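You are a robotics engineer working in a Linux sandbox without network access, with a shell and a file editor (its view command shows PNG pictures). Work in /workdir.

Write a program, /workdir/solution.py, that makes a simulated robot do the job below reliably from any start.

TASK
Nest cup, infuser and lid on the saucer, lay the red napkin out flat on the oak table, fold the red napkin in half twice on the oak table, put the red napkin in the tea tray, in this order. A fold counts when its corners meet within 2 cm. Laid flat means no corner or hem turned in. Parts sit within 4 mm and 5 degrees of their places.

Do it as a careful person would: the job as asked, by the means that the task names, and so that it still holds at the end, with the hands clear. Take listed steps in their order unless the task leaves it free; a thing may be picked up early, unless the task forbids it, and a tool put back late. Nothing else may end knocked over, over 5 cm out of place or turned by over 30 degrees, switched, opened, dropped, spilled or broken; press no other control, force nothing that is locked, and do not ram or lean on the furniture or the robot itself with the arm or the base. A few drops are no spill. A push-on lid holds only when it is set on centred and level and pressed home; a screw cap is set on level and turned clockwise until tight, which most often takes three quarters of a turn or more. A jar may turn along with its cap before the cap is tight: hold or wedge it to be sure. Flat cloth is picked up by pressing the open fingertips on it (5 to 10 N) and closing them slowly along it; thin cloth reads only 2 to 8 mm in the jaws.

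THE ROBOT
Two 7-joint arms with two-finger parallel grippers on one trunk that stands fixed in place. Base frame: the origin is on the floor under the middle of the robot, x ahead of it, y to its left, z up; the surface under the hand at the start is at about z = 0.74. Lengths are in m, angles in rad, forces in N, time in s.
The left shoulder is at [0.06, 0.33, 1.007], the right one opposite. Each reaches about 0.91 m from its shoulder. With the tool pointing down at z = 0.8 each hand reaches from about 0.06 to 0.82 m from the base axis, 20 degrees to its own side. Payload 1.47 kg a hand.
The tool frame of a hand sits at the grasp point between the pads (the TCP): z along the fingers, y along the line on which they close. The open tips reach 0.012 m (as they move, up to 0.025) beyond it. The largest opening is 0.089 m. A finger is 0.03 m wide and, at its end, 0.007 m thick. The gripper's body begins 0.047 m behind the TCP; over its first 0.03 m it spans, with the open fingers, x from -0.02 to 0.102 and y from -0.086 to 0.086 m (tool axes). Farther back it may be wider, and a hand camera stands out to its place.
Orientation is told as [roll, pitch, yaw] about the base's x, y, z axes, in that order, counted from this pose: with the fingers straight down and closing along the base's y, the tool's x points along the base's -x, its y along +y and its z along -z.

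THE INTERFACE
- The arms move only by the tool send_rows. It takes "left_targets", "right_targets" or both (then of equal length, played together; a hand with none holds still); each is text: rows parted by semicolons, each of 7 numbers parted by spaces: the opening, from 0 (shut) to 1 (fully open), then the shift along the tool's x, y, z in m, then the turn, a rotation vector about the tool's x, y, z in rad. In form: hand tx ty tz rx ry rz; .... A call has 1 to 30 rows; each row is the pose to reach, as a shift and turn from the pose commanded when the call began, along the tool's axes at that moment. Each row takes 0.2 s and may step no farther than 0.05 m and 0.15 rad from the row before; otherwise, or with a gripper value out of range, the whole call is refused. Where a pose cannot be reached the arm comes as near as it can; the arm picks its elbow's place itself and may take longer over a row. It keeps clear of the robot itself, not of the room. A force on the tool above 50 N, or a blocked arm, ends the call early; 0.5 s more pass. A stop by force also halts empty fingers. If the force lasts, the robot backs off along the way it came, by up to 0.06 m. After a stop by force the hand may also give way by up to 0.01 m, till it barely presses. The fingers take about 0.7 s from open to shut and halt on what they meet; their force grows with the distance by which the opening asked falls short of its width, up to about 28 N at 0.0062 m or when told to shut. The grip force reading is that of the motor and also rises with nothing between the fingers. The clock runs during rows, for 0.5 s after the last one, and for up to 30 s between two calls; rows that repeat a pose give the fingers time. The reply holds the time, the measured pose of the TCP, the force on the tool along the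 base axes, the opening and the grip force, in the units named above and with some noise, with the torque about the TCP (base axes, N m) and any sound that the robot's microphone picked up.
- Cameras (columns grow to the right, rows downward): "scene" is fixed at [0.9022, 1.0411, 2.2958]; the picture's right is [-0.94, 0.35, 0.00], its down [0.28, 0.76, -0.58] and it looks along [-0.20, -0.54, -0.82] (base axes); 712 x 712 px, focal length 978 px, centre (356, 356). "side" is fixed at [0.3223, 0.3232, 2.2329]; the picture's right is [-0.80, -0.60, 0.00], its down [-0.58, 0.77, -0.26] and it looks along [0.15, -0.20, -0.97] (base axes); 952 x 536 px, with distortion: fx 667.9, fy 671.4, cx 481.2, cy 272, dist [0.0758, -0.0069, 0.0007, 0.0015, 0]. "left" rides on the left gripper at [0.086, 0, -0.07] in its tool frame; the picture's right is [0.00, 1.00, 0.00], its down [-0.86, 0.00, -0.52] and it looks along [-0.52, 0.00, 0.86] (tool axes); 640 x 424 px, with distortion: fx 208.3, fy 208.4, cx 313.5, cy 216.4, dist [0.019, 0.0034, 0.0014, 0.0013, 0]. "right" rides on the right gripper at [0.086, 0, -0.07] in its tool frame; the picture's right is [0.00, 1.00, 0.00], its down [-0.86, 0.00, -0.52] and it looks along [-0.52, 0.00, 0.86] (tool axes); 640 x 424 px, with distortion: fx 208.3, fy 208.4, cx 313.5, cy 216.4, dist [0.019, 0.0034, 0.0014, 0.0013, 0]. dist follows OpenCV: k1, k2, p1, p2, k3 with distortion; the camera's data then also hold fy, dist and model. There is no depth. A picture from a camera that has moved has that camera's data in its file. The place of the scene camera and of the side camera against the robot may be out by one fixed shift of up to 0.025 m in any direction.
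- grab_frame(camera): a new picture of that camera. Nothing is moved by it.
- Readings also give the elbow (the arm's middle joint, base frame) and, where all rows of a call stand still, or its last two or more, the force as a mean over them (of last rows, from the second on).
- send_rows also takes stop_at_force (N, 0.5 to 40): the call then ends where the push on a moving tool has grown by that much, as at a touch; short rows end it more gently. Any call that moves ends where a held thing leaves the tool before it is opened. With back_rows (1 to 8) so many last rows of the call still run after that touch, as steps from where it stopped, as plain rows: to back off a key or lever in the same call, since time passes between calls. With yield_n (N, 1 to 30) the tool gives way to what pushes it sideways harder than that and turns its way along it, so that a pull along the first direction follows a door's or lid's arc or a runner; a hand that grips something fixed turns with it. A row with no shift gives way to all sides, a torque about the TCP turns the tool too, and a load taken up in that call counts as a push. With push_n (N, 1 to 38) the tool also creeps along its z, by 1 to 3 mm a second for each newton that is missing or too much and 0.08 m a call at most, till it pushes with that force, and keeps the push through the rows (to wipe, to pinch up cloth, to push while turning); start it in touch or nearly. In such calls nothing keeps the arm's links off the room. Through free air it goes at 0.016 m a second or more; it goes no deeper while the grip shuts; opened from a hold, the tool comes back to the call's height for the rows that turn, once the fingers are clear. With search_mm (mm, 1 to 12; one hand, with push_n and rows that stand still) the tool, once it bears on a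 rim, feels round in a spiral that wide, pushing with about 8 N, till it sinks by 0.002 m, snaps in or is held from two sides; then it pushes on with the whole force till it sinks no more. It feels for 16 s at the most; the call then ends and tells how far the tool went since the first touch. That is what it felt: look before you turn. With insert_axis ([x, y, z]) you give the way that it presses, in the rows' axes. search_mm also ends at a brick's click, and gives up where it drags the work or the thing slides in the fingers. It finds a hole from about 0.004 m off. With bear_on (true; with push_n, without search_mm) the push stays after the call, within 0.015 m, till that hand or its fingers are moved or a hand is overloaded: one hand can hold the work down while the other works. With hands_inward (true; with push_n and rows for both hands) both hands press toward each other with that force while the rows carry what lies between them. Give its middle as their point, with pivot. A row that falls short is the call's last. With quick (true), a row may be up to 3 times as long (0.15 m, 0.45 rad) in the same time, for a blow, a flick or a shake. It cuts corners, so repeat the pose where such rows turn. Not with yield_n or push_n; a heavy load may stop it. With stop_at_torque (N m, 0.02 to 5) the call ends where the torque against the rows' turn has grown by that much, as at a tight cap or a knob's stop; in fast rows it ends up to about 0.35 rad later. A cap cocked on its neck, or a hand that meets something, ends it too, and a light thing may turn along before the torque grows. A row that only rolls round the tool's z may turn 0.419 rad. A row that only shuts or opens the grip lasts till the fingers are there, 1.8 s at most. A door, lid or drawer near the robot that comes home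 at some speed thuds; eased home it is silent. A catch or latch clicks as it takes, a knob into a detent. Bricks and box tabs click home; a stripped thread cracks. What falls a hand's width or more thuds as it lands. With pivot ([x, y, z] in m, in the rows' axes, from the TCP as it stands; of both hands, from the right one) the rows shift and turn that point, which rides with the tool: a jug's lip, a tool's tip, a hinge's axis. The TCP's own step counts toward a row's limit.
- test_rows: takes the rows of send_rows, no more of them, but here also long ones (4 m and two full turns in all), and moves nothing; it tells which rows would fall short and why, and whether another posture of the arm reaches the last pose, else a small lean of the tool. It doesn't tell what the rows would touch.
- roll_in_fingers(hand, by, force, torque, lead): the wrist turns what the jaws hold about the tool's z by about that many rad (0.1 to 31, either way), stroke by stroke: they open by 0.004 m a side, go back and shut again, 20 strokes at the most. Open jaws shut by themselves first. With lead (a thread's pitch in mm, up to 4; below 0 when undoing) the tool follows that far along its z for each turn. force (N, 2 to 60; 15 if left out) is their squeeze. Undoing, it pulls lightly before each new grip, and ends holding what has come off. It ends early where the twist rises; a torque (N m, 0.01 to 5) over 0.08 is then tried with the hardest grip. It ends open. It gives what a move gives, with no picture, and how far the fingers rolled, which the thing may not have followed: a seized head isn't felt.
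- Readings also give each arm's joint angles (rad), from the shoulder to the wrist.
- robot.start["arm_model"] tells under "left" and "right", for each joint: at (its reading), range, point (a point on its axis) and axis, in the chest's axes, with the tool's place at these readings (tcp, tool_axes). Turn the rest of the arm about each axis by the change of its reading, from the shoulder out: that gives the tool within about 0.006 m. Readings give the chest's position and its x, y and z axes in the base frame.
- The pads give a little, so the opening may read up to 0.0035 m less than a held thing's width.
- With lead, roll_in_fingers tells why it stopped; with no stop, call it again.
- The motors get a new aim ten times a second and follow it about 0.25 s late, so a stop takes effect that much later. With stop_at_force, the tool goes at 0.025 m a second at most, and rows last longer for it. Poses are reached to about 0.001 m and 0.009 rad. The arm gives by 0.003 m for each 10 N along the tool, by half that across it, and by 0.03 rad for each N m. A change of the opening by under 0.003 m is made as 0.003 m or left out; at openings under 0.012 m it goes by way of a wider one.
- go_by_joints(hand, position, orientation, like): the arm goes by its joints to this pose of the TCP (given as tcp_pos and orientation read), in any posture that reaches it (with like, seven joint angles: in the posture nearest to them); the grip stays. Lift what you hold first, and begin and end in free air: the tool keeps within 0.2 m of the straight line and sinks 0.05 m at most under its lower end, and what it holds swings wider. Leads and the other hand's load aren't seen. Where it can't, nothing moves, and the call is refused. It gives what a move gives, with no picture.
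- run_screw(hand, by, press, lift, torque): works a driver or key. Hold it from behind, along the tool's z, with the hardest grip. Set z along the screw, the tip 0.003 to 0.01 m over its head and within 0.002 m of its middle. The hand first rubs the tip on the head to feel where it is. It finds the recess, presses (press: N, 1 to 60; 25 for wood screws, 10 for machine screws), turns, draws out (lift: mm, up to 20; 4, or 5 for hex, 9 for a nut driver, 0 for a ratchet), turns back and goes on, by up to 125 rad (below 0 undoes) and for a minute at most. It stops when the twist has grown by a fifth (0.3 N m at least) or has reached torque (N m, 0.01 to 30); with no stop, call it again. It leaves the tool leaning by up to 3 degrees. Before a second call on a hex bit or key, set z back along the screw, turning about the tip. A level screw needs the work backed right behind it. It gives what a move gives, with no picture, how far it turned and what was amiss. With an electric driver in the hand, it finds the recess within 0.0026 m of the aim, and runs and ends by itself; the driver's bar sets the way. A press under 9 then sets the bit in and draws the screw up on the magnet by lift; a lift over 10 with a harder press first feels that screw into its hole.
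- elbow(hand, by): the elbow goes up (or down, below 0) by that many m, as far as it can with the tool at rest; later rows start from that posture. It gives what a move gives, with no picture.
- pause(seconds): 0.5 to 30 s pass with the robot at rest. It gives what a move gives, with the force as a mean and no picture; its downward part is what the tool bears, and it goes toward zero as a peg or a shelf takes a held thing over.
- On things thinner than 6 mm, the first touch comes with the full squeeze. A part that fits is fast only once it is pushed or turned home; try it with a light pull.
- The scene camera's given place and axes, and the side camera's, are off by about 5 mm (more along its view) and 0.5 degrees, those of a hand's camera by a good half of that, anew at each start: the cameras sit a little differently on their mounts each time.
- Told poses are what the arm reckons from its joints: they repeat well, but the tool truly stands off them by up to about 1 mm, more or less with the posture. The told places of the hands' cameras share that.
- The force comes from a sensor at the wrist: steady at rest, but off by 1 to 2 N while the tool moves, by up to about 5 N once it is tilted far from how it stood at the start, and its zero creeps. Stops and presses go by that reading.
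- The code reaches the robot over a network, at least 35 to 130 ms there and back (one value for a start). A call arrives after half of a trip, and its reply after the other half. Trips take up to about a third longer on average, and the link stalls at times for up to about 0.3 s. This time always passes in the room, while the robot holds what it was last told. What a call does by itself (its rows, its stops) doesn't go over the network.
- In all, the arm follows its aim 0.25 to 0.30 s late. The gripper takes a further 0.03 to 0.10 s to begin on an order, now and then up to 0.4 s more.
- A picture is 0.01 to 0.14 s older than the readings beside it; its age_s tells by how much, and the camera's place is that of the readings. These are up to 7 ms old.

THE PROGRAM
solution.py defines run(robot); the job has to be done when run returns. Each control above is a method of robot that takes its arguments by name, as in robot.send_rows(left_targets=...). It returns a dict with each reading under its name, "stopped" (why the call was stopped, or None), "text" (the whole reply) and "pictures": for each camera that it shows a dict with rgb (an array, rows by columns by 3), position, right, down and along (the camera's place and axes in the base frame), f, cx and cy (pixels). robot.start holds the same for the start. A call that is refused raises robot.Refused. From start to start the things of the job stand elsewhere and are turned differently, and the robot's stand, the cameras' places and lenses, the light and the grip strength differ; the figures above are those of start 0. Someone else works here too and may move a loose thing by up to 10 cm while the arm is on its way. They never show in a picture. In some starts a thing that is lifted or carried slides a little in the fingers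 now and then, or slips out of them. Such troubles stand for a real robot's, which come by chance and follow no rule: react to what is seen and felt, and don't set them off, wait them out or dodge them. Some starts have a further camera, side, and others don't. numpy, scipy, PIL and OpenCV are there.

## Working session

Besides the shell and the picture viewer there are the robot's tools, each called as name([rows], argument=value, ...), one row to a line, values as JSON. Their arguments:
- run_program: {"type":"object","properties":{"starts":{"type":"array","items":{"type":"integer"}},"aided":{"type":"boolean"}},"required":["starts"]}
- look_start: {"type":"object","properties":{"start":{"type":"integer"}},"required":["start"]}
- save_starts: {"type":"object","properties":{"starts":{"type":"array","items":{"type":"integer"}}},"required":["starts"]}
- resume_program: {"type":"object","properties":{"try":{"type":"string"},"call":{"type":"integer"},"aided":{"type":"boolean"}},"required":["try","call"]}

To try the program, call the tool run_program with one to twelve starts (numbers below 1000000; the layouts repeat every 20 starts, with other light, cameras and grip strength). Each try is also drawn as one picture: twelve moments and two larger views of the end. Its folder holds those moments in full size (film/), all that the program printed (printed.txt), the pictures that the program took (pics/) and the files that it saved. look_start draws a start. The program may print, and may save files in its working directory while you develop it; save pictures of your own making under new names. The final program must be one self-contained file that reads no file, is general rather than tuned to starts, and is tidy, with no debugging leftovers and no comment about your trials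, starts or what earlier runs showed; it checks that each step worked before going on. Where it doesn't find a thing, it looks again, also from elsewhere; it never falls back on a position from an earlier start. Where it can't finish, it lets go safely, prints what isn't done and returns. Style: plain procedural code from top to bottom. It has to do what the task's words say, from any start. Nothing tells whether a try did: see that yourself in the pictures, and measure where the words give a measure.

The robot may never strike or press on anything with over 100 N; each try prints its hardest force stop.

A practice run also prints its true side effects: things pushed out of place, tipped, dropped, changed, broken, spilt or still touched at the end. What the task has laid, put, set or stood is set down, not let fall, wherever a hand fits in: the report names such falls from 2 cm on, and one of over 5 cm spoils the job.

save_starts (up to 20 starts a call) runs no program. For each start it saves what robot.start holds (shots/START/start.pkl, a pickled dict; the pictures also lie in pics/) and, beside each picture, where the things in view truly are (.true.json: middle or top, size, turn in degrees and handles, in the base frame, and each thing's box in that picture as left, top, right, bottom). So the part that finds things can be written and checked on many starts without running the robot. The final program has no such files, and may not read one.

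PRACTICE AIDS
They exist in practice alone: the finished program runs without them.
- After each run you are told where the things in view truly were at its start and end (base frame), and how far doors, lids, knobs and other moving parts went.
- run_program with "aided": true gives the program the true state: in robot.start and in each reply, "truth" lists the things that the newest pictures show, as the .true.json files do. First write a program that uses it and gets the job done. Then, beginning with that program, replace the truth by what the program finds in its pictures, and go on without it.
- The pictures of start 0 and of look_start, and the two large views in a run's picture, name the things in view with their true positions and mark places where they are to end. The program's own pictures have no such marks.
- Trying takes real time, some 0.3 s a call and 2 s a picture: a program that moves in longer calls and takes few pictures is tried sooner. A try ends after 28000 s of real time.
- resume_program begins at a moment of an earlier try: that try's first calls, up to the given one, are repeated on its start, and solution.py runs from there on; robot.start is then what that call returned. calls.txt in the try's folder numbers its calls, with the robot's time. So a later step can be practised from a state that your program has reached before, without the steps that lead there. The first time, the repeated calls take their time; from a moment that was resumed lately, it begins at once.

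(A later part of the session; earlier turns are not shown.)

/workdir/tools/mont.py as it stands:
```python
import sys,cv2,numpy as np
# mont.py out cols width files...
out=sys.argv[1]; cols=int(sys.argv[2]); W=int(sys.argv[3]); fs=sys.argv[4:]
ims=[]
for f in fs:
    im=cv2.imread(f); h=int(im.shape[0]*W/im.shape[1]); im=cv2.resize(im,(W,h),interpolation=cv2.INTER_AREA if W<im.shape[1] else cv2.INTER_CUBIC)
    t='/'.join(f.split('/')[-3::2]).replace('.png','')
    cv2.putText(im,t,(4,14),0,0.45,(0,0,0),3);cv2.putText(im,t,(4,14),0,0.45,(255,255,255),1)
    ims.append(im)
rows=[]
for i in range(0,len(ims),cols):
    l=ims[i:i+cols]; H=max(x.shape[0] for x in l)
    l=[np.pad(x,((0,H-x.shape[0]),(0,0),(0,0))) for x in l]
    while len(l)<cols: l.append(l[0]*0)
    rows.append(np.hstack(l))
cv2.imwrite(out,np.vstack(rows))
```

View /workdir/view/m.png

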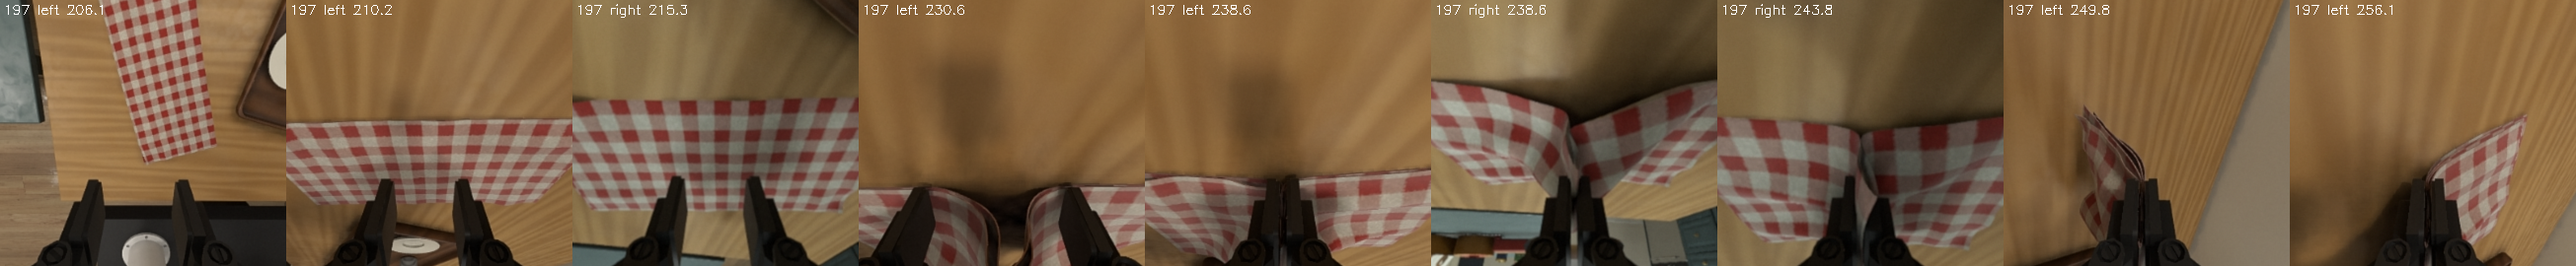

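```bash
cd /workdir; cat src/00_head.py src/25_survey.py src/35_see_cloth.py src/50_survey.py src/75_stow.py src/90_run.py
```

```text
"""Nests a tea set on its saucer, then spreads a napkin, folds it twice and lays it in the tray."""
import numpy as np
import cv2
from scipy.optimize import least_squares
from scipy.spatial.transform import Rotation

HANDS = ('left', 'right')
OUTWARD = {'left': 1, 'right': -1}
SHOULDER = {'left': np.array([0.06, 0.33]), 'right': np.array([0.06, -0.33])}
DOWN = np.diag([-1.0, 1.0, -1.0])
UP = np.array([0.0, 0.0, 1.0])
WIDEST = 0.089
TIP = 0.0254
TABLE = 0.74
TRAY_FLOOR = TABLE + 0.006
TRAY_SIZE = np.array([0.46, 0.26])
SIDE = 0.333

# The robot, its last reply, the openings last asked for, and what has been measured so far.
S = {}


class Failed(Exception):
    """A step cannot be finished."""


# ---------------------------------------------------------------- seeing the table and the tray

def find_tray(pic):
    """The tray, a dark rectangle on the light table: its middle, its long direction and how well it shows."""
    res, corner = 0.005, np.array([0.10, -0.85])
    top = topview(pic, corner, (190, 250), res, TRAY_FLOOR + 0.01)[..., 0].astype(np.float32)
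    seen = cv2.erode(np.uint8(top > 0), np.ones((7, 7)))
    light = cv2.GaussianBlur(np.log(top + 10), (0, 0), 1.2)
    rise = [cv2.Sobel(light, cv2.CV_32F, *order) / 8 * seen for order in ((0, 1), (1, 0))]
    i, j = np.mgrid[-56:57, -56:57] * res
    best = (0.0, None, 0.0)
    for angle in np.radians(np.arange(0, 180, 1.5)):
        score = 0
        for way, (length, width) in ((unit(angle), TRAY_SIZE), (unit(angle + np.pi / 2), TRAY_SIZE[::-1])):
            u, v = i * way[0] + j * way[1], j * way[0] - i * way[1]
            k = np.sign(u) * np.exp(-0.5 * ((np.abs(u) - length / 2) / 0.004) ** 2) * (np.abs(v) < width / 2 - 0.015)
            slope = np.tanh((rise[0] * way[0] + rise[1] * way[1]) / 0.12)
            score = score + cv2.filter2D(np.float32(slope), -1, np.float32(k / np.abs(k).sum() / 2))
        if score.max() > best[0]:
            best = (score.max(), corner + res * np.array(np.unravel_index(score.argmax(), score.shape)), angle)
    return best[1], best[2], best[0]


def find_left_edge(pic):
    """y of the table's left edge: the first change of colour that runs all along the table. None if there is none."""
    res, corner = 0.002, np.array([0.42, 0.24])
    top = cv2.GaussianBlur(topview(pic, corner, (180, 230), res, TABLE).astype(np.float32), (0, 0), 1)
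    change = np.abs(top[:, 4:] - top[:, :-4]).sum(-1) / (top[:, :-4].sum(-1) + 30)
    line = np.percentile(change, 40, axis=0)
    if line.max() < 0.10:
        return None
    first = np.argmax(line > 0.10)
    return corner[1] + res * (first + line[first:first + 4].argmax() + 2)


def tray_room(xy):
    """How far places are outside the tray's rim."""
    over = np.abs((np.asarray(xy)[..., :2] - S['tray']) @ np.array([S['tray way'], S['tray way'][::-1] * [-1, 1]]).T) - TRAY_SIZE / 2
    return np.linalg.norm(np.maximum(over, 0), axis=-1) + np.minimum(over.max(-1), 0)


def ground(xy):
    return TRAY_FLOOR if tray_room(xy) < 0 else TABLE
# ---------------------------------------------------------------- seeing the napkin

RES = 0.001
PERIOD = 0.0298
SLIVER = 0.0035
TRUE_CORNER = 0.8


def disc(radius):
    n = 2 * int(round(radius / RES)) + 1
    return cv2.getStructuringElement(cv2.MORPH_ELLIPSE, (n, n))


def local_mean(values, where, width):
    small = lambda image: cv2.GaussianBlur(cv2.resize(np.float32(image), None, fx=0.125, fy=0.125, interpolation=cv2.INTER_AREA), (0, 0), width / RES / 8)
    mean = (small(values * where) + 1e-4 * np.median(values[where])) / (small(where) + 1e-4)
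    return cv2.resize(mean, values.shape[::-1])


def map_cloth(pic, middle, reach):
    """A map of the table round middle with the napkin's outline, or None if the napkin is not there."""
    n = int(2 * reach / RES) // 8 * 8
    corner, z = np.asarray(middle[:2]) - reach, ground(middle) + 0.001
    free = np.zeros(pic['rgb'].shape[:2], np.uint8)
    free[2:int(pic['cy']) + 28, 2:-2] = 1
    seen = topview(pic, corner, (n, n), RES, z, free) > 0
    top = cv2.GaussianBlur(topview(pic, corner, (n, n), RES, z).astype(np.float32), (0, 0), 1) + 8
    redness, yellowness = np.log(top[..., 0] / top[..., 1]), np.log(top[..., 1] / top[..., 2])
    table = seen & (corner[1] + RES * np.arange(n) < S['edge'] + 0.004)
    if table.sum() < 5000:
        return None
    dye = redness - yellowness
    plain, strongest = np.percentile(dye[table], [10, 99.7])
    red = cv2.morphologyEx(np.uint8(table & (dye > plain + np.clip(0.65 * (strongest - plain), 0.42, 0.65))), cv2.MORPH_OPEN, disc(0.002))
    count, label, stats, _ = cv2.connectedComponentsWithStats(cv2.dilate(red, disc(0.02)))
    if red.sum() < 300:
        return None
    red &= label == 1 + stats[1:, cv2.CC_STAT_AREA].argmax()
    away = cv2.distanceTransform(1 - red, cv2.DIST_L2, 3) * RES
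    core = cv2.morphologyEx(red, cv2.MORPH_CLOSE, disc(0.012)) > 0
    ring, pale = table & (away > 0.03) & (away < 0.08), core & (away > 0.003)
    if ring.sum() < 300 or pale.sum() < 100:
        return None
    low, high = local_mean(yellowness, pale, 0.05), local_mean(yellowness, ring, 0.03)
    cover = np.maximum((high - yellowness) / np.maximum(high - low, 0.08), dye - local_mean(dye, ring, 0.03))
    tray = tray_room(corner + RES * np.moveaxis(np.mgrid[:n, :n], 0, -1)) < -0.008
    if min((tray & ring).sum(), (tray & core).sum()) > 300:
        dark, bright = (np.median(top[tray & part, 0]) for part in (ring, core))
        cover[tray] = (top[tray, 0] - dark) / (bright - dark)
    cover *= table * (away < 0.032)
    mask = cv2.morphologyEx(np.uint8((cover > 0.5) | (cv2.erode(np.uint8(core), disc(0.003)) > 0)), cv2.MORPH_OPEN, disc(0.002))
    outline = max(cv2.findContours(mask, cv2.RETR_EXTERNAL, cv2.CHAIN_APPROX_NONE)[0], key=cv2.contourArea)
    mask = cv2.drawContours(mask * 0, [outline], 0, 1, -1)
    outline = corner + RES * outline[:, 0, ::-1]
    if np.sum(outline[:, 0] * np.roll(outline[:, 1], -1) - outline[:, 1] * np.roll(outline[:, 0], -1)) < 0:
        outline = outline[::-1]
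    return {'corner': corner, 'mask': np.float32(mask), 'seen': np.float32(seen), 'outline': outline, 'red': np.clip(redness, -1, 1.5),
            'area': mask.sum() * RES ** 2, 'middle': corner + RES * np.argwhere(mask).mean(0),
            'whole': bool(seen[cv2.dilate(mask, disc(0.006)) > 0].all()), 'top': top}


def sample(view, layer, pts):
    ij = np.float32((pts - view['corner']) / RES).reshape(-1, pts.shape[-2], 2)
    return cv2.remap(view[layer], ij[..., 1], ij[..., 0], cv2.INTER_LINEAR).reshape(pts.shape[:-1])


def fit_corner(view, tip, inward):
    """Fits a corner of the napkin, hems and checks, near a tip of the outline: place, way in, kind and match."""
    steps = np.arange(0.0015, 0.046, 0.003)
    u, v = (g.ravel() for g in np.meshgrid(steps, steps))
    weight = np.exp(-(u + v) / 0.05)
    stripe = lambda t: np.tanh(2 * np.sin(2 * np.pi * (t - SLIVER) / PERIOD))
    patterns = np.array([(a * stripe(u) + 1.6) * (b * stripe(v) + 1.6) for a, b in ((1, 1), (1, -1), (-1, -1), (-1, 1))])
    patterns -= np.average(patterns, 1, weight)[:, None]
    patterns *= weight / np.sqrt((patterns ** 2) @ weight)[:, None]
    rim = np.arange(0.004, 0.036, 0.004)
    inner = np.array([np.r_[rim, rim * 0 + 0.0035], np.r_[rim * 0 + 0.0035, rim]])
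    outer = np.array([np.r_[rim - 0.004, rim * 0 - 0.004, -0.003], np.r_[rim * 0 - 0.004, rim - 0.004, -0.003]])
    shifts = np.stack(np.meshgrid(*[np.arange(-0.0075, 0.008, 0.0015)] * 2), -1).reshape(-1, 1, 2)
    best = {'match': -1}
    for way in heading(inward) + np.radians(np.arange(-24, 25, 4)):
        hems = np.array([unit(way - np.pi / 4), unit(way + np.pi / 4)])
        red = sample(view, 'red', tip + shifts + np.c_[u, v] @ hems)
        red -= np.average(red, 1, weight)[:, None]
        likeness = red @ patterns.T / np.sqrt((red ** 2) @ weight + 1e-3)[:, None]
        shape = sample(view, 'mask', tip + shifts + inner.T @ hems).mean(1) - sample(view, 'mask', tip + shifts + outer.T @ hems).mean(1)
        match = likeness * np.clip(shape, 0, 1)[:, None]
        i, kind = np.unravel_index(match.argmax(), match.shape)
        if match[i, kind] > best['match']:
            best = {'at': tip + shifts[i, 0], 'in': unit(way), 'kind': int(kind), 'match': float(match[i, kind])}
    return best


def weave(view, xy):
    """The direction of the checks round a place, up to quarter turns."""
    steps = np.arange(-0.021, 0.022, 0.002)
    pts = xy + np.stack(np.meshgrid(steps, steps, indexing='ij'), -1)
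    gx, gy = np.gradient(sample(view, 'red', pts))
    slope = (gx + 1j * gy) * cv2.erode(sample(view, 'mask', pts), np.ones((5, 5)))
    return np.angle((slope ** 4 / (np.abs(slope) ** 2 + 1e-6)).sum()) / 4


def find_tips(view):
    """The tips of the outline. A tip's match is high where it is a true corner that lies flat."""
    outline = view['outline']
    length = np.r_[0, np.cumsum(np.linalg.norm(np.diff(outline, axis=0, append=outline[:1]), axis=1))]
    along = np.arange(0, length[-1], 0.002)
    pts = np.stack([np.interp(along, length[:-1], outline[:, k], period=length[-1]) for k in (0, 1)], -1)
    ahead, behind = (sum(np.roll(pts, -side * k, 0) - pts for k in range(4, 16)) for side in (1, -1))
    angle = (heading(behind.T) - heading(ahead.T)) % (2 * np.pi)
    tips = []
    for i in np.argsort(angle):
        if angle[i] > 2.4 or len(tips) > 11:
            break
        near = np.arange(i - 8, i + 9) % len(pts)
        if angle[i] <= angle[near].min() and sample(view, 'seen', pts[i] + 0.006 * unit(np.arange(6)).T).min() > 0.5:
            inward = unit(heading(ahead[i]) + angle[i] / 2)
            tip = fit_corner(view, pts[i], inward)
            if tip['match'] < TRUE_CORNER:
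                tip.update({'at': pts[i], 'in': inward})
            if all(np.linalg.norm(tip['at'] - other['at']) > 0.012 for other in tips):
                tips.append(dict(tip, angle=angle[i], weave=weave(view, pts[i] + 0.03 * inward)))
    return tips



def oblong(view):
    """The least rectangle round the napkin: its middle, the way of its long side, and its size."""
    middle, size, angle = cv2.minAreaRect(np.float32(view['outline']))
    return np.array(middle), unit(np.radians(angle) + (size[0] < size[1]) * np.pi / 2), np.sort(size)[::-1]


def shift_between(view, close, xy):
    """How far a close map shows the checks round xy from where an earlier map has them, and how alike the maps are (0 to 1)."""
    grid = lambda reach, step: np.stack(np.meshgrid(*[np.arange(-reach, reach + step / 2, step)] * 2), -1).reshape(-1, 2)
    patch = xy + grid(0.05, 0.0025)
    patch = patch[(sample(view, 'mask', patch) > 0.5) & (sample(close, 'seen', patch) > 0.5)]
    shifts = grid(0.009, 0.001)
    if len(patch) < 100:
        return np.zeros(2), 0.0
    likeness = np.nan_to_num(np.corrcoef(sample(view, 'red', patch), sample(close, 'red', patch + shifts[:, None]))[0, 1:])
    shift = shifts[likeness.argmax()] * (likeness.max() > 0.6)
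    around = xy + grid(0.18, 0.004)
    around = around[sample(close, 'seen', around + shift) > 0.5]
    before, now = sample(view, 'mask', around), sample(close, 'mask', around + shift)
    log('   shift', shift * 1000, 'likeness %.2f overlap %.2f' % (likeness.max(), np.minimum(before, now).sum() / np.maximum(before, now).sum()))  # dbg
    return shift, min(likeness.max() + 0.25, np.minimum(before, now).sum() / np.maximum(before, now).sum())
# ---------------------------------------------------------------- looking round

PARK = {'left': np.array([0.42, 0.46, 1.10]), 'right': np.array([0.45, -0.36, 1.10])}
TRAY_VIEWS = [(0.58, -0.25, 1.10), (0.60, -0.08, 1.06), (0.60, -0.42, 1.06), (0.45, -0.25, 1.06)]


def go(hand, p, R):
    """Goes to a pose through free air, by the joints if it is far or turned much."""
    turn = Rotation.from_matrix(axes(hand).T @ R).magnitude()
    if (turn > 0.8 or np.linalg.norm(p - pos(hand)) > 0.25) and min(p[2], pos(hand)[2]) > 0.9 and jump(hand, p, R):
        return True
    return move(hand, p, R=R)


def park(hand):
    if pos(hand)[2] < 0.95:
        move(hand, at(pos(hand), 0.96))
    if np.linalg.norm(pos(hand) - PARK[hand]) > 0.01 and not jump(hand, PARK[hand], tool()):
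        move(hand, PARK[hand], R=tool())


def calibrate(hand, poses):
    """Measures where the hand's camera truly sits, from its own fingertips in front of the light table."""
    brightest = 0
    for p, R in poses:
        go(hand, p, R)
        pic = look(hand)
        brightest = np.maximum(brightest, pic['rgb'])
        shift = camera_shift(dict(pic, rgb=brightest), pos(hand), axes(hand))
        log('shift', hand, shift)  # dbg
        if shift is not None:
            S['shift'][hand] = shift
            return


def survey():
    """Finds the tray and the free strip of table beside it."""
    grip(HANDS, 1.0)
    if pos('right')[1] < -0.4:
        move('right', PARK['right'])
    park('left')
    calibrate('right', [(np.array([x, y, 0.98]), tool(np.pi / 2)) for x, y in ((0.58, 0.02), (0.62, 0.04), (0.55, 0.0))])
    for view in TRAY_VIEWS:
        go('right', np.array(view), tool())
        middle, angle, score = find_tray(look('right'))
        if score > 0.5:
            break
    else:
        raise Failed('the tea tray is not found')
    S['tray'], S['tray way'] = middle, unit(angle)
    for x, y in ((0.60, 0.36), (0.62, 0.48), (0.58, 0.28)):
        go('left', np.array([x, y, 1.08]), tool())
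        S['edge'] = find_left_edge(look('left'))
        if S['edge']:
            break
    else:
        raise Failed("the table's edge is not found")
    calibrate('left', [(np.array([x, S['edge'] - dy, 0.91]), tool()) for x, dy in ((0.52, 0.2), (0.6, 0.19), (0.55, 0.23))])
    park('left')
    log('tray', middle, np.degrees(angle), score, 'edge', S['edge'])  # dbg


# ---------------------------------------------------------------- putting the napkin in the tray

SWEEP = 0.97
# The way ahead and the height of a stroke that sets the hanging hems on the ground and lays the layers down after them.
LAY = [(-0.17, 0.25), (-0.17, 0.11), (-0.135, 0.092), (-0.095, 0.072), (-0.06, 0.05), (-0.035, 0.028), (-0.03, 0.008), (0, 0.005)]


def plan_carry(view):
    """The pinch that sweeps up the last fold, and the way along the tray in which it is laid down."""
    middle, along, _ = oblong(view)
    outward = max((unit(heading(along) + k * np.pi / 2) for k in range(4)), key=lambda way: way @ S['fold side'])
    across = outward[::-1] * [-1, 1]
    a, s = np.array([outward, across]) @ (view['outline'] - middle).T
    spot = middle + (a[abs(s) < 0.02].max() - 0.004 - SWEEP * WIDEST / 2) * outward
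    S['frame'] = middle, -outward, -across; note('carry')  # dbg
    free = S['tray way'] * np.sign((S['tray'] - S['stack']) @ S['tray way'])
    ways = []
    for hand in HANDS:
        for way, goal in ((free, S['tray'] + 0.15 * free), (-free, S['tray'])):
            turn = wrap(heading(way) - heading(outward))
            ways += [dict(grasp, hand=hand, way=way, goal=goal, turn=turn)
                     for grasp in pinches(hand, spot, across, 0.05 * abs(turn) + 0.5 * (hand == 'left'), goal, turn)]
    return min(ways, key=lambda way: way['cost'], default=None)


def roll_out(hand, xy, way, yaw):
    """Draws the napkin along under the open fingertips, so that the edge that the pinch has tucked under rolls out behind it."""
    yaw = min((yaw + np.pi / 2, yaw - np.pi / 2), key=lambda y: abs(wrist_turn(hand, xy, y))
              - 30 * min(0.03, *(tea_room(at(xy + d * way, 0.77), tool(y)) for d in (0, 0.06))))
    p, R = tips_at(hand, at(xy, TRAY_FLOOR), yaw)
    move(hand, p + 0.05 * UP, R=R, opening=0.7)
    move(hand, p - 0.002 * UP, step=0.01)
    play({hand: [(pos(hand) + at(d * way, 0), R, 0.7) for d in [0] * 4 + list(np.linspace(0, 0.06, 8))]}, push_n=7)
    move(hand, pos(hand) + 0.04 * UP, step=0.02)


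def carry_to_tray(view):
    """Lifts the folded napkin by all four layers at its last fold and lays it in the free part of the tray. True if it got there."""
    grasp = plan_carry(view)
    if grasp is None:
        return False
    hand, way, goal, yaw = grasp['hand'], grasp['way'], grasp['goal'], grasp['yaw'] + grasp['turn']
    log('   carry', hand, way, goal, round(grasp['cost'], 2), grasp['yaw'], grasp['tilt'], grasp['turn'])  # dbg
    if hand == 'right':
        park('left')
    places = lambda steps: {hand: [(*(goal + ahead * way), TRAY_FLOOR + z, yaw) for ahead, z in steps]}
    aims = aim_pinches(view, {hand: grasp}, SWEEP)
    if aims:
        press(aims, SWEEP)
    if not (aims and pinch([hand], -SWEEP * WIDEST / 2 * S['fold side'])):
        put_down()
        return False
    note('pinch'); look(hand)  # dbg
    lifted = [(*(fingertips(hand)[:2] - 0.03 * S['fold side']), z, grasp['yaw']) for z in (TABLE + 0.1, TRAY_FLOOR + LAY[0][1])]
    if not (lead({hand: lifted}) and lead(places(LAY[:2]), hold=2) and holds(hand)):
        put_down()
        return False
    S['frame'] = goal, -way, way[::-1] * [1, -1]; note('hang'); look(hand)  # dbg
    lead(places(LAY[2:-2]), step=0.02)
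    lead(places(LAY[-2:]), step=0.008)
    note('down')  # dbg
    p, R = pos(hand), axes(hand)
    for rows in (((0.005, 0, 0.3), (0.015, 0, 0.6)), ((0.015, 0.02, 0.7), (0.015, 0.045, 0.7))):
        play({hand: [(p + at(ahead * way, z), R, g) for ahead, z, g in rows]})
    S['held'] = {}
    look(hand)  # dbg
    roll_out(hand, goal - 0.04 * way, -way, yaw)
    note('end'); look(hand)  # dbg
    lift_off([hand])
    park(hand)
    S['napkin'] = goal - 0.075 * way
    return True
# ---------------------------------------------------------------- the job

def begin(robot):
    S.update(robot=robot, reply=robot.start, opening={}, shift={}, tilt={}, held={}, released=[], tried=[], unturned=False, doubts=0)
    S['fold side'] = None
    for hand in HANDS:
        S['opening'][hand] = min(1.0, gap(hand) / WIDEST)
        S['shift'][hand] = np.zeros(3)
        S['tilt'][hand] = 0.0
```

```bash
cd /workdir; cat src/20_cam.py src/55_tea.py; cat tools/r.sh tools/vs.py; ls runs | tail -20
```

```text
# ---------------------------------------------------------------- cameras

def project(pic, pts):
    """Pixels of points given in the base frame, and their depth."""
    d = np.asarray(pts, float) - pic['position']
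    z = d @ pic['along']
    zs = np.maximum(z, 1e-3)
    x, y = d @ pic['right'] / zs, d @ pic['down'] / zs
    k1, k2, p1, p2, k3 = pic.get('dist', np.zeros(5))
    r2 = np.minimum(x * x + y * y, 9.0)
    k = 1 + r2 * (k1 + r2 * (k2 + r2 * k3))
    u = (x * k + 2 * p1 * x * y + p2 * (r2 + 2 * x * x)) * pic['f'] + pic['cx']
    v = (y * k + p1 * (r2 + 2 * y * y) + 2 * p2 * x * y) * pic.get('fy', pic['f']) + pic['cy']
    return np.stack([u, v], -1), z


def topview(pic, corner, size, res, z, image=None):
    """The picture as a map of the level plane at z: rows run along x, columns along y."""
    X, Y = np.meshgrid(corner[0] + res * np.arange(size[0]), corner[1] + res * np.arange(size[1]), indexing='ij')
    uv, depth = project(pic, np.stack([X, Y, np.full_like(X, z)], -1))
    uv = uv.astype(np.float32)
    uv[depth < 0.01] = -10
    return cv2.remap(pic['rgb'] if image is None else image, uv[..., 0], uv[..., 1], cv2.INTER_LINEAR)
# ---------------------------------------------------------------- nesting the tea things

HEIGHT = {'saucer': 0.012, 'cup': 0.075, 'infuser': 0.063, 'lid': 0.031}
BASE = {'cup': 'saucer', 'infuser': 'cup', 'lid': 'infuser'}
NESTED_FOOT = {'saucer': TRAY_FLOOR, 'cup': 0.7497, 'infuser': 0.7726, 'lid': 0.8287}
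# For each thing: the width that is gripped, the opening to come with, and the fingertips' height over its foot.
GRASP = {'cup': (0.057, 0.9, 0.050), 'infuser': (0.057, 0.9, 0.054), 'lid': (0.017, 0.5, 0.021)}


def find_in_tray(name):
    """Looks over the tray, from one place after another, till the thing shows standing. Its middle, or None."""
    for view in TRAY_VIEWS:
        go('right', np.array(view), tool())
        pic = look('right')
        S['places'] = {other: find_round(pic, other, S['tray'], 0.36, TRAY_FLOOR, 0.002) for other in HEIGHT}
        log('find', name, S['places'][name])  # dbg
        if S['places'][name][1] > 0.45:
            return S['places'][name][0]


def find_near(pic, name, xy, foot, reach, least=0.3):
    """A thing's middle from close by, or None."""
    xy, score = find_round(pic, name, xy, reach, foot, 0.0015)
    if score > 0.3:
        xy, score = find_round(pic, name, xy, 0.005, foot, 0.0006)
    log('   near', name, xy, '%.2f' % score)  # dbg
    return xy if score > least else None


def free_yaw(name, xy):
    """The hand's turn that leaves the open fingers the most room."""
    others = [p for other, (p, score) in S['places'].items()
              if other not in (name, 'saucer') and score > 0.45 and np.linalg.norm(p - xy) > 0.04]

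    def merit(yaw):
        fingers = [xy + side * 0.045 * unit(yaw + np.pi / 2) for side in (-1, 1)]
        room = min([np.linalg.norm(f - p) for f in fingers for p in others] + [0.08])
        return room - 0.005 * abs(yaw - np.pi)

    return max(np.pi + np.linspace(-1.4, 1.4, 15), key=merit)


def pick(name, xy, foot):
    """Grips a tea thing from above and lifts it a little. True if it is in the hand."""
    width, opening, tips = GRASP[name]
    yaw = free_yaw(name, xy)
    R, z = tool(yaw), foot + tips + tip_reach(width / WIDEST)
    hover = max(foot + HEIGHT[name], TRAY_FLOOR + HEIGHT['cup']) + 0.05
    go('right', at(xy, max(hover, 0.93)), R)
    move('right', at(xy + 0.02 * unit(yaw), hover), opening=opening)
    for _ in range(4):
        seen = find_near(look('right'), name, xy, foot, 0.13)
        if seen is None:
            return False
        moved, xy = np.linalg.norm(seen - xy), seen
        if moved < 0.012:
            break
        move('right', at(xy + 0.02 * unit(yaw), hover))
    move('right', at(xy, hover), at(xy, foot + HEIGHT[name] + 0.04))
    clear = move('right', at(xy, z), step=0.005, stop_at_force=4)
    seen = find_near(look('right'), name, xy, foot, 0.03) if clear else None
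    if seen is None or np.linalg.norm(seen - xy) > 0.008:
        move('right', at(xy, hover))
        return False
    if np.linalg.norm(seen - xy) > 0.001:
        move('right', at(seen, z))
    touch = width / WIDEST
    grip(['right'], touch + 0.1, touch + 0.04, touch - 0.02, 0.0)
    log('gripped', name, gap('right'))  # dbg
    if abs(gap('right') - width) < 0.007 and move('right', pos('right') + 0.02 * UP, step=0.01):
        return True
    grip(['right'], opening)
    move('right', at(pos('right'), hover))
    return False


def find_held(pic, name, held):
    """Where the held thing's foot is, counted from the TCP. It may have slid from where it was taken to be."""
    tries = [(*find_round(pic, name, pos('right'), 0.006, (pos('right') + held)[2] + dz, 0.0008, False), dz) for dz in np.arange(-0.012, 0.0041, 0.001)]
    xy, score, dz = max(tries, key=lambda t: t[1])
    log('   held', name, (xy - pos('right')[:2]) * 1000, 'dz %.0f' % (dz * 1000), '%.2f' % score)  # dbg
    return at(xy - pos('right')[:2], held[2] + dz) if score > 0.35 else held


def carry_low(name, held, goal):
    """Carries the held thing to a place, no higher than it must to clear the tray's rim and the other things."""
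    things = [(p, TRAY_FLOOR + HEIGHT[other]) for other, (p, score) in S['places'].items() if other != name and score > 0.45]
    things.append((S['stack'], NESTED_FOOT[BASE[name]] + HEIGHT[BASE[name]]))
    clear = lambda xy: max([TRAY_FLOOR + 0.016] + [top for p, top in things if np.linalg.norm(p - xy) < 0.09]) + 0.016
    way = np.linspace(pos('right')[:2], goal, int(np.linalg.norm(goal - pos('right')[:2]) / 0.018) + 2)
    move('right', *(at(xy, clear(xy) - held[2]) for xy in way), step=0.02)
    return gap('right') > GRASP[name][0] - 0.007


def let_go(name):
    touch = GRASP[name][0] / WIDEST
    grip(['right'], touch - 0.02, touch + 0.04, touch + 0.1, GRASP[name][1])
    move('right', pos('right') + 0.05 * UP, step=0.015)


def set_on(name, correction, home):
    """Sets the held thing on its base and lets go. If it does not go on, it is stood back at home."""
    base, (width, _, tips) = BASE[name], GRASP[name]
    held = -(tips + tip_reach(width / WIDEST)) * UP
    rim = NESTED_FOOT[base] + HEIGHT[base]
    back = -axes('right')[:2, 0] * 0.055
    for _ in range(4):
        if not carry_low(name, held, S['stack'] + back):
            return
        pic = look('right')
        seen = find_near(pic, base, S['stack'], NESTED_FOOT[base], 0.13)
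        if seen is None:
            move('right', pos('right') + 0.08 * UP)
            seen = find_near(look('right'), base, S['stack'], NESTED_FOOT[base], 0.13)
        if seen is None:
            continue
        moved, S['stack'] = np.linalg.norm(seen - S['stack']), seen
        if moved < 0.012:
            held = find_held(pic, name, held)
            move('right', at(S['stack'] + correction, rim + 0.012) - held, step=0.012)
            move('right', at(S['stack'] + correction, NESTED_FOOT[name] - 0.014) - held, step=0.004, stop_at_force=4)
            log('down', name, 'high %.4f' % ((pos('right') + held)[2] - NESTED_FOOT[name]), S['reply']['right_wrist_force'], gap('right'))  # dbg
            if (pos('right') + held)[2] < NESTED_FOOT[name] + 0.006:
                return let_go(name)
            break
    if carry_low(name, held, home):
        move('right', at(home, TRAY_FLOOR - 0.014) - held, step=0.004, stop_at_force=4)
        let_go(name)


def nest(name):
    """Puts a tea thing on its base, and looks from above whether it sits centred."""
    xy, foot, correction = find_in_tray(name), TRAY_FLOOR, np.zeros(2)
    home = xy
    for _ in range(8):
        if xy is None:
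            raise Failed('the %s is not found standing' % name)
        if pick(name, xy, foot):
            set_on(name, correction, home)
        move('right', at(pos('right'), 0.93), at(S['stack'] - axes('right')[:2, 0] * 0.06, 0.93), opening=1.0)
        xy, foot = find_near(look('right'), name, S['stack'], NESTED_FOOT[name], 0.012, 0.7), NESTED_FOOT[name]
        if xy is None:
            xy, foot = find_in_tray(name), TRAY_FLOOR
        elif np.linalg.norm(xy - S['stack']) > 0.0026:
            correction = correction + 0.7 * (S['stack'] - xy)
        else:
            return
    raise Failed('the %s does not sit centred on the %s' % (name, BASE[name]))


def nest_tea():
    S['stack'] = find_in_tray('saucer')
    if S['stack'] is None:
        raise Failed('the saucer is not found')
    for name in BASE:
        nest(name)
    park('right')

#!/bin/bash
# r.sh RUN : the RES lines of a run
grep -E "RES|stop:|strip\?|Error|FAILED" /workdir/runs/$1*/log.txt | sed -E 's/array//g; s/np.float64//g' | cut -c1-${2:-140}
# sheet of the napkin views of a run: vs.py RUN size cols [first [starts...]]
import sys,glob,cv2,numpy as np
run,size,cols=sys.argv[1],int(sys.argv[2]),int(sys.argv[3]); first=int(sys.argv[4]) if len(sys.argv)>4 else 0
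ds=sorted(glob.glob('/workdir/runs/%s_start*'%run),key=lambda d:int(d.split('start')[-1]))
if len(sys.argv)>5: ds=[d for d in ds if d.split('start')[-1] in sys.argv[5:]]
rows=[]
for d in ds:
    fs=sorted(glob.glob(d+'/v*.jpg'))[first:]
    if len(ds)>1: fs=fs[:cols]
    ims=[cv2.resize(cv2.imread(f),(size,size),interpolation=cv2.INTER_AREA) for f in fs]
    if not ims: continue
    cv2.putText(ims[0],d.split('/')[-1],(2,12),0,0.45,(255,255,255),1)
    while len(ims)%cols: ims.append(ims[0]*0)
    rows+=[np.hstack(ims[i:i+cols]) for i in range(0,len(ims),cols)]
cv2.imwrite('/workdir/view/m.png',np.vstack(rows))
183_start4
184_start4
185_start4
186_start4
187_start4
188_start20
188_start27
188_start28
188_start32
188_start33
188_start34
189_start16
190_start16
191_start16
192_start16
193_start16
194_start16
195_start16
196_start16
197_start16
```

```bash
cd /workdir; python tools/vs.py 188 200 12; grep -E "flat\?|pair|drag|strip\?" runs/188_start27/log.txt | sed -E 's/array//g; s/np.float64//g' | cut -c1-150 | head -40
```

```text
 110.4  149 drag (([0.4696, 0.4514]), 0.9, 0) (([0.6191, 0.3399]), 0.66, 0)
 134.5  218 drag (([0.4695, 0.4476]), 0.91, 0) (([0.644 , 0.3709]), 0.75, 0)
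 172.6  342 pair (([0.6677, 0.3035]), 0.98, 1) (([0.3842, 0.1808]), 0.35, 3)
 229.7  490 pair (([0.6352, 0.1618]), 0.38, 0) (([0.3609, 0.1518]), 0.97, 3)
 284.0  646 pair (([0.6419, 0.1747]), 0.96, 3) (([0.3085, 0.1477]), 0.97, 2)
 302.7  665 pair (([0.641 , 0.1738]), 0.96, 3) (([0.3085, 0.1471]), 0.98, 2)
 318.1  681 pair (([0.6319, 0.4798]), 0.44, 0) (([0.6415, 0.1747]), 0.95, 3)
 370.9  813 pair (([0.643 , 0.1816]), 0.97, 3) (([0.3095, 0.1388]), 0.97, 2)
 423.1  930    flat? [0.3335 0.2994 0.3362 0.3283] area 0.1113 out -0.0029 0.0303 [0.95, 0.98, 0.74, 0.95]
 423.1  930 pair (([0.6386, 0.4602]), 0.74, 3) (([0.6445, 0.1608]), 0.98, 2)
 479.0 1056 pair (([0.6401, 0.1804]), 0.96, 2) (([0.3085, 0.1703]), 0.94, 1)
 539.2 1186    flat? [0.3324 0.3302 0.3309 0.3275] area 0.1098 out -0.0052 0.0091 [0.94, 0.95, 0.94, 0.89]
 595.9 1344    flat? [0.3349 0.1616 0.3333 0.1529] area 0.0546 out -0.0058 0.0054 [0.79, 0.79, 0.78, 0.98]
 595.9 1344    strip? [0.3417 0.1665] fill 0.960 turn 21 [  9.  12. 322. 329. 334. 341.] [0.79, 0.98, 0.78, 0.79]
```

View /workdir/view/m.png

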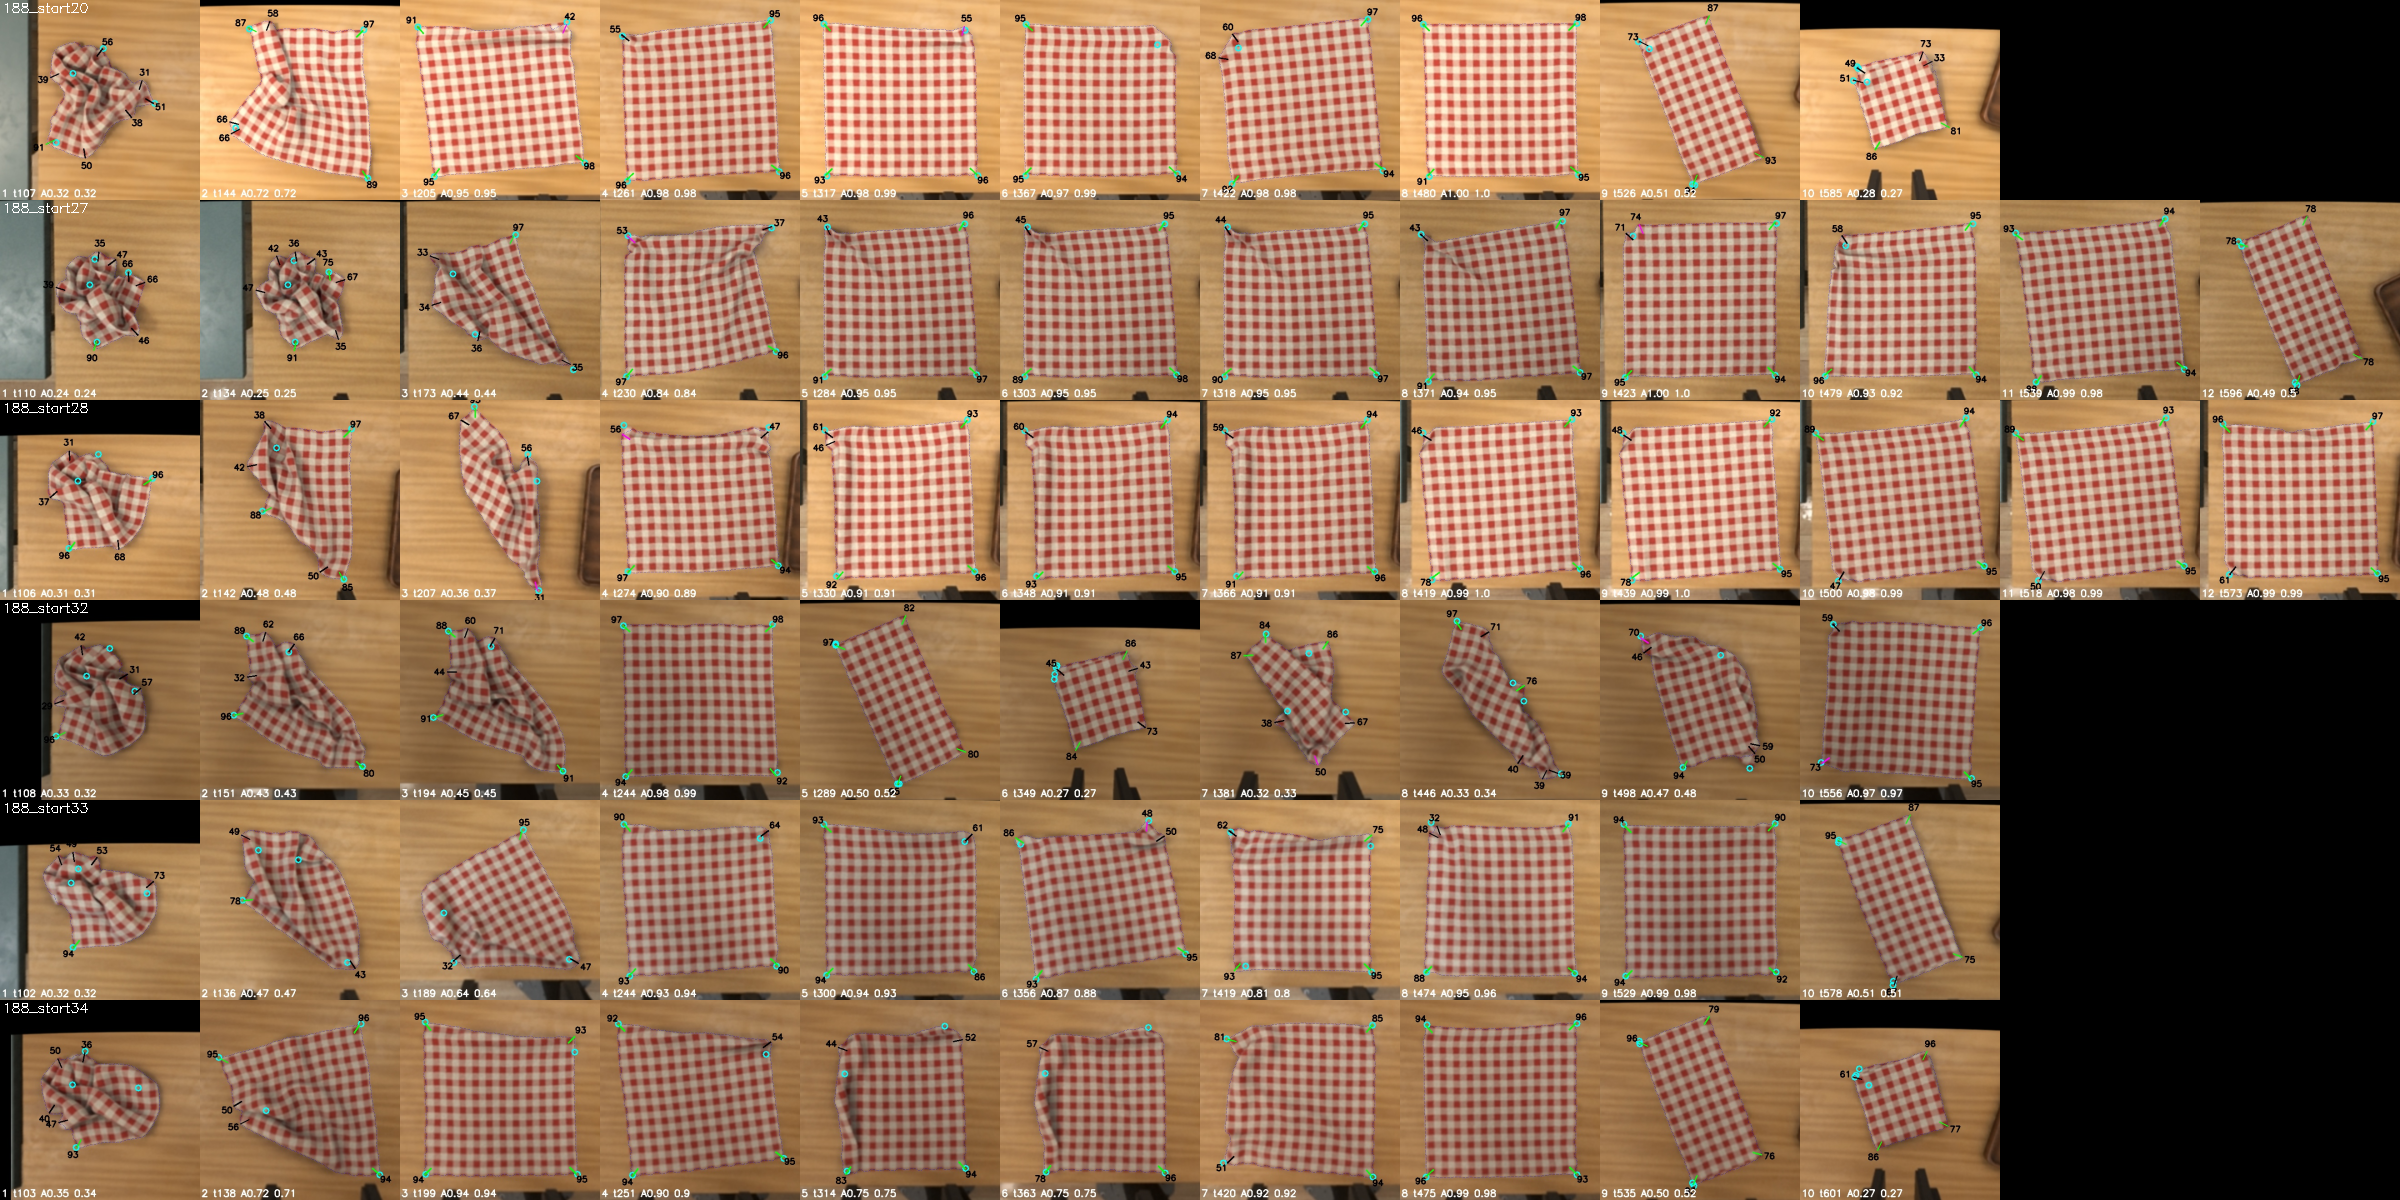

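```bash
cd /workdir; ls -t exp | head -70 | tr '\n' ' '; echo; for d in runs/*; do n=$(ls $d/f[0-9]*.png 2>/dev/null | wc -l); v=$(ls $d/v[0-9]*.jpg 2>/dev/null | wc -l); if [ $v -gt 2 ] || [ $n -gt 0 ]; then echo -n "$(basename $d):v$v/f$n "; fi; done; echo; ls runs/188_start20 runs/188_start20/pics | head -40 | tr '\n' ' '; head -3 runs/188_start20/shots.txt; cat tools/at.py; grep -m3 -E "TRUE|lane" runs/188_start20/log.txt | cut -c1-400
```

```text
q1.py q3.py q2.py w1.py p4.py p3.py p2.py p1.py su6.py su.py su2.py su4.py m14.py m13.py ridge2_70_fold.py m12.py regrip70_fold.py m11.py vertical70_fold.py m10.py m9.py m8.py m7.py w2.py m6.py simul70_fold.py m5.py m2.py ridge70_fold.py m4.py m3.py m1.py k21.py pageturn70_fold.py k16.py k20.py k19.py k18.py k17.py su16.py old70_fold.py k15.py k14.py k13.py k11.py k12.py k10.py k9.py k8.py k7.py k6.py k5.py k3.py k4.py k2.py k1.py c8.py n2.py c7.py hem.py c6.py c5.py c4.py c3.py film.py n1.py c2.py peek.py c1.py t1.py 
041_start2:v6/f0 041_start4:v6/f0 041_start8:v6/f0 042_start0:v6/f0 042_start10:v6/f0 042_start2:v6/f0 042_start4:v6/f0 042_start7:v6/f0 042_start8:v6/f0 047_start0:v6/f0 047_start10:v6/f0 047_start16:v6/f0 047_start2:v6/f0 047_start4:v6/f0 047_start7:v6/f0 050_start0:v7/f0 050_start10:v7/f0 050_start16:v7/f0 050_start2:v7/f0 050_start4:v7/f0 050_start7:v7/f0 053_start0:v7/f32 053_start10:v7/f26 053_start16:v7/f22 053_start2:v7/f34 053_start4:v7/f26 053_start7:v7/f20 055_start2:v1/f4 056_start2:v4/f16 057_start0:v7/f32 057_start10:v7/f30 057_start16:v7/f32 057_start2:v7/f36 057_start4:v7/f32 057_start7:v7/f18 058_start10:v5/f0 058_start2:v3/f0 058_start3:v8/f0 058_start5:v7/f0 058_start7:v8/f0 058_start8:v8/f0 060_start10:v2/f4 061_start10:v1/f3 062_start10:v3/f5 063_start10:v0/f8 064_start10:v0/f3 065_start10:v0/f5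 066_start10:v1/f1 068_start10:v0/f4 069_start10:v0/f1 070_start10:v0/f1 071_start10:v0/f1 072_start10:v0/f1 075_start16:v2/f6 076_start16:v0/f12 077_start16:v1/f4 078_start16:v1/f9 079_start16:v1/f9 086_start16:v0/f8 089_start10:v0/f2 090_start16:v0/f4 091_start16:v0/f4 092_start16:v0/f2 093_start16:v0/f2 094_start16:v0/f2 095_start16:v0/f2 096_start16:v0/f3 097_start16:v0/f3 098_start16:v1/f11 101_start16:v0/f9 102_start16:v0/f9 103_start16:v0/f9 105_start16:v0/f8 106_start16:v0/f8 107_start16:v2/f8 108_start16:v0/f5 109_start16:v0/f5 110_start16:v2/f8 111_start16:v2/f4 112_start16:v2/f4 113_start16:v2/f1 114_start16:v2/f1 115_start16:v2/f6 117_start16:v1/f5 118_start16:v1/f5 119_start16:v2/f9 120_start16:v2/f9 121_start16:v2/f7 122_start16:v2/f7 123_start16:v2/f9 124_start16:v2/f9 125_start16:v2/f9 126_start16:v2/f9 127_start16:v0/f5 128_start16:v0/f5 129_start16:v2/f9 130_start16:v2/f9 131_start16:v2/f7 132_start16:v2/f3 133_start16:v0/f4 134_start16:v0/f4 136_start16:v0/f4 137_start16:v2/f7 138_start16:v2/f7 139_start16:v0/f4 140_start16:v0/f4 141_start16:v0/f4 142_start16:v2/f7 143_start16:v2/f7 144_start16:v0/f1 145_start16:v0/f1 146_start16:v0/f1 147_start16:v0/f1 148_start16:v0/f1 149_start16:v0/f1 150_start16:v0/f3 151_start16:v0/f3 152_start16:v0/f3 153_start16:v0/f3 154_start16:v0/f3 155_start16:v0/f3 156_start10:v13/f6 156_start2:v6/f5 156_start4:v6/f5 156_start5:v6/f5 156_start6:v4/f5 158_start16:v9/f0 158_start2:v9/f0 158_start4:v7/f0 158_start5:v8/f0 158_start6:v27/f0 158_start9:v6/f0 164_start16:v1/f2 180_start2:v9/f0 180_start3:v6/f0 180_start4:v11/f0 180_start5:v6/f0 180_start6:v9/f0 188_start20:v10/f0 188_start27:v12/f0 188_start28:v15/f0 188_start32:v10/f0 188_start33:v10/f0 188_start34:v10/f0 
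runs/188_start20: calls.txt film film.png log.txt pics printed.txt shots.txt solution.py v01.jpg v02.jpg v03.jpg v04.jpg v05.jpg v06.jpg v07.jpg v08.jpg v09.jpg v10.jpg view01.pkl view02.pkl view03.pkl view04.pkl view05.pkl view06.pkl view07.pkl view08.pkl view09.pkl view10.pkl  runs/188_start20/pics: 000_left.json 000_left.png 000_right.json 000_right.png 000_scene.json 000_scene.png 000_side.json 000_side.png 005_right.json 1 right 10.4 0.0 0.0 0.0
2 right 13.5 -0.004968404666529311 0.002463333593798922 0.0021157106509670977
3 left 16.2 0.0 0.0 0.0
# at.py RUNDIR t0 t1 -> list of hand pictures taken in that time
import sys,glob,cv2,numpy as np
def pics(d,t0,t1):
    fs=sorted(f for f in glob.glob(d+'/pics/*.png') if f.endswith(('left.png','right.png')) and not f.split('/')[-1].startswith('000'))
    sh=[l.split() for l in open(d+'/shots.txt')]
    import json
    calls=open(d+'/calls.txt').read().splitlines()
    out=[]
    for f,s in zip(fs[len(fs)-len(sh):],sh):
        if t0<=float(s[2])<=t1: out.append((f,s))
    return out,len(fs),len(sh)
if __name__=='__main__':
    rows=[]
    for a in sys.argv[1:]:
        r,t0,t1=a.split(':'); d=glob.glob('/workdir/runs/%s*'%r)[0]
        o,n,m=pics(d,float(t0),float(t1))
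        if n!=m: print('count',n,m)
        ims=[]
        for f,s in o:
            im=cv2.imread(f)[60:330,170:460].copy(); cv2.putText(im,'%s %s %s'%(r[-7:],s[1],s[2]),(3,14),0,0.45,(255,255,255),1); ims.append(im)
        rows.append(np.hstack(ims))
    W=max(r.shape[1] for r in rows)
    cv2.imwrite('/workdir/view/m.png',np.vstack([np.pad(r,((0,0),(0,W-r.shape[1]),(0,0))) for r in rows]))
 102.1  137 lane 0.20391520801662855 -0.04608479198337144 0.544 [ 0.4877 -0.4526] [ 0.535 -0.305] 72.0 {'left': array([-0.0016,  0.0006,  0.0044]), 'right': array([-0.005 ,  0.0025,  0.0021])}
 107.3  145    TRUE  napkin {'centre': [0.708, 0.429, 0.758], 'top_z': 0.795, 'own_corners': [[0.748, 0.464, 0.741], [0.803, 0.397, 0.744], [0.682, 0.284, 0.741], [0.596, 0.501, 0.741]], 'lies_open': 0.32}
 144.3  248    TRUE  napkin {'centre': [0.543, 0.224, 0.745], 'top_z': 0.774, 'own_corners': [[0.69, 0.343, 0.746], [0.688, 0.091, 0.741], [0.361, 0.082, 0.752], [0.472, 0.373, 0.741]], 'lies_open': 0.72}
```

```bash
cd /workdir; grep -n "SKIM\|def skim" -r runs/057_start0/solution.py | head; python tools/mont.py view/m.png 10 230 $(ls runs/057_start0/f0*.png | head -30) $(ls runs/057_start2/f0*.png | head -30)
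```

```text
616:SKIM = 0.033
784:def skim(hand, goal, yaw):
794:    if lead({hand: [(*(near + SKIM * unit(heading(far - near))), TABLE + 0.04, yaw)]}, step=0.03):
951:            lead({'left': [(*start, TABLE + 0.05, grasp['yaw']), (*(goal + SKIM * unit(heading(start - goal))), TABLE + 0.04, yaw)]})
983:            lead(places(half, (end - way * SKIM, TABLE + 0.005), (end, TABLE + 0.004)), step=0.008)
```

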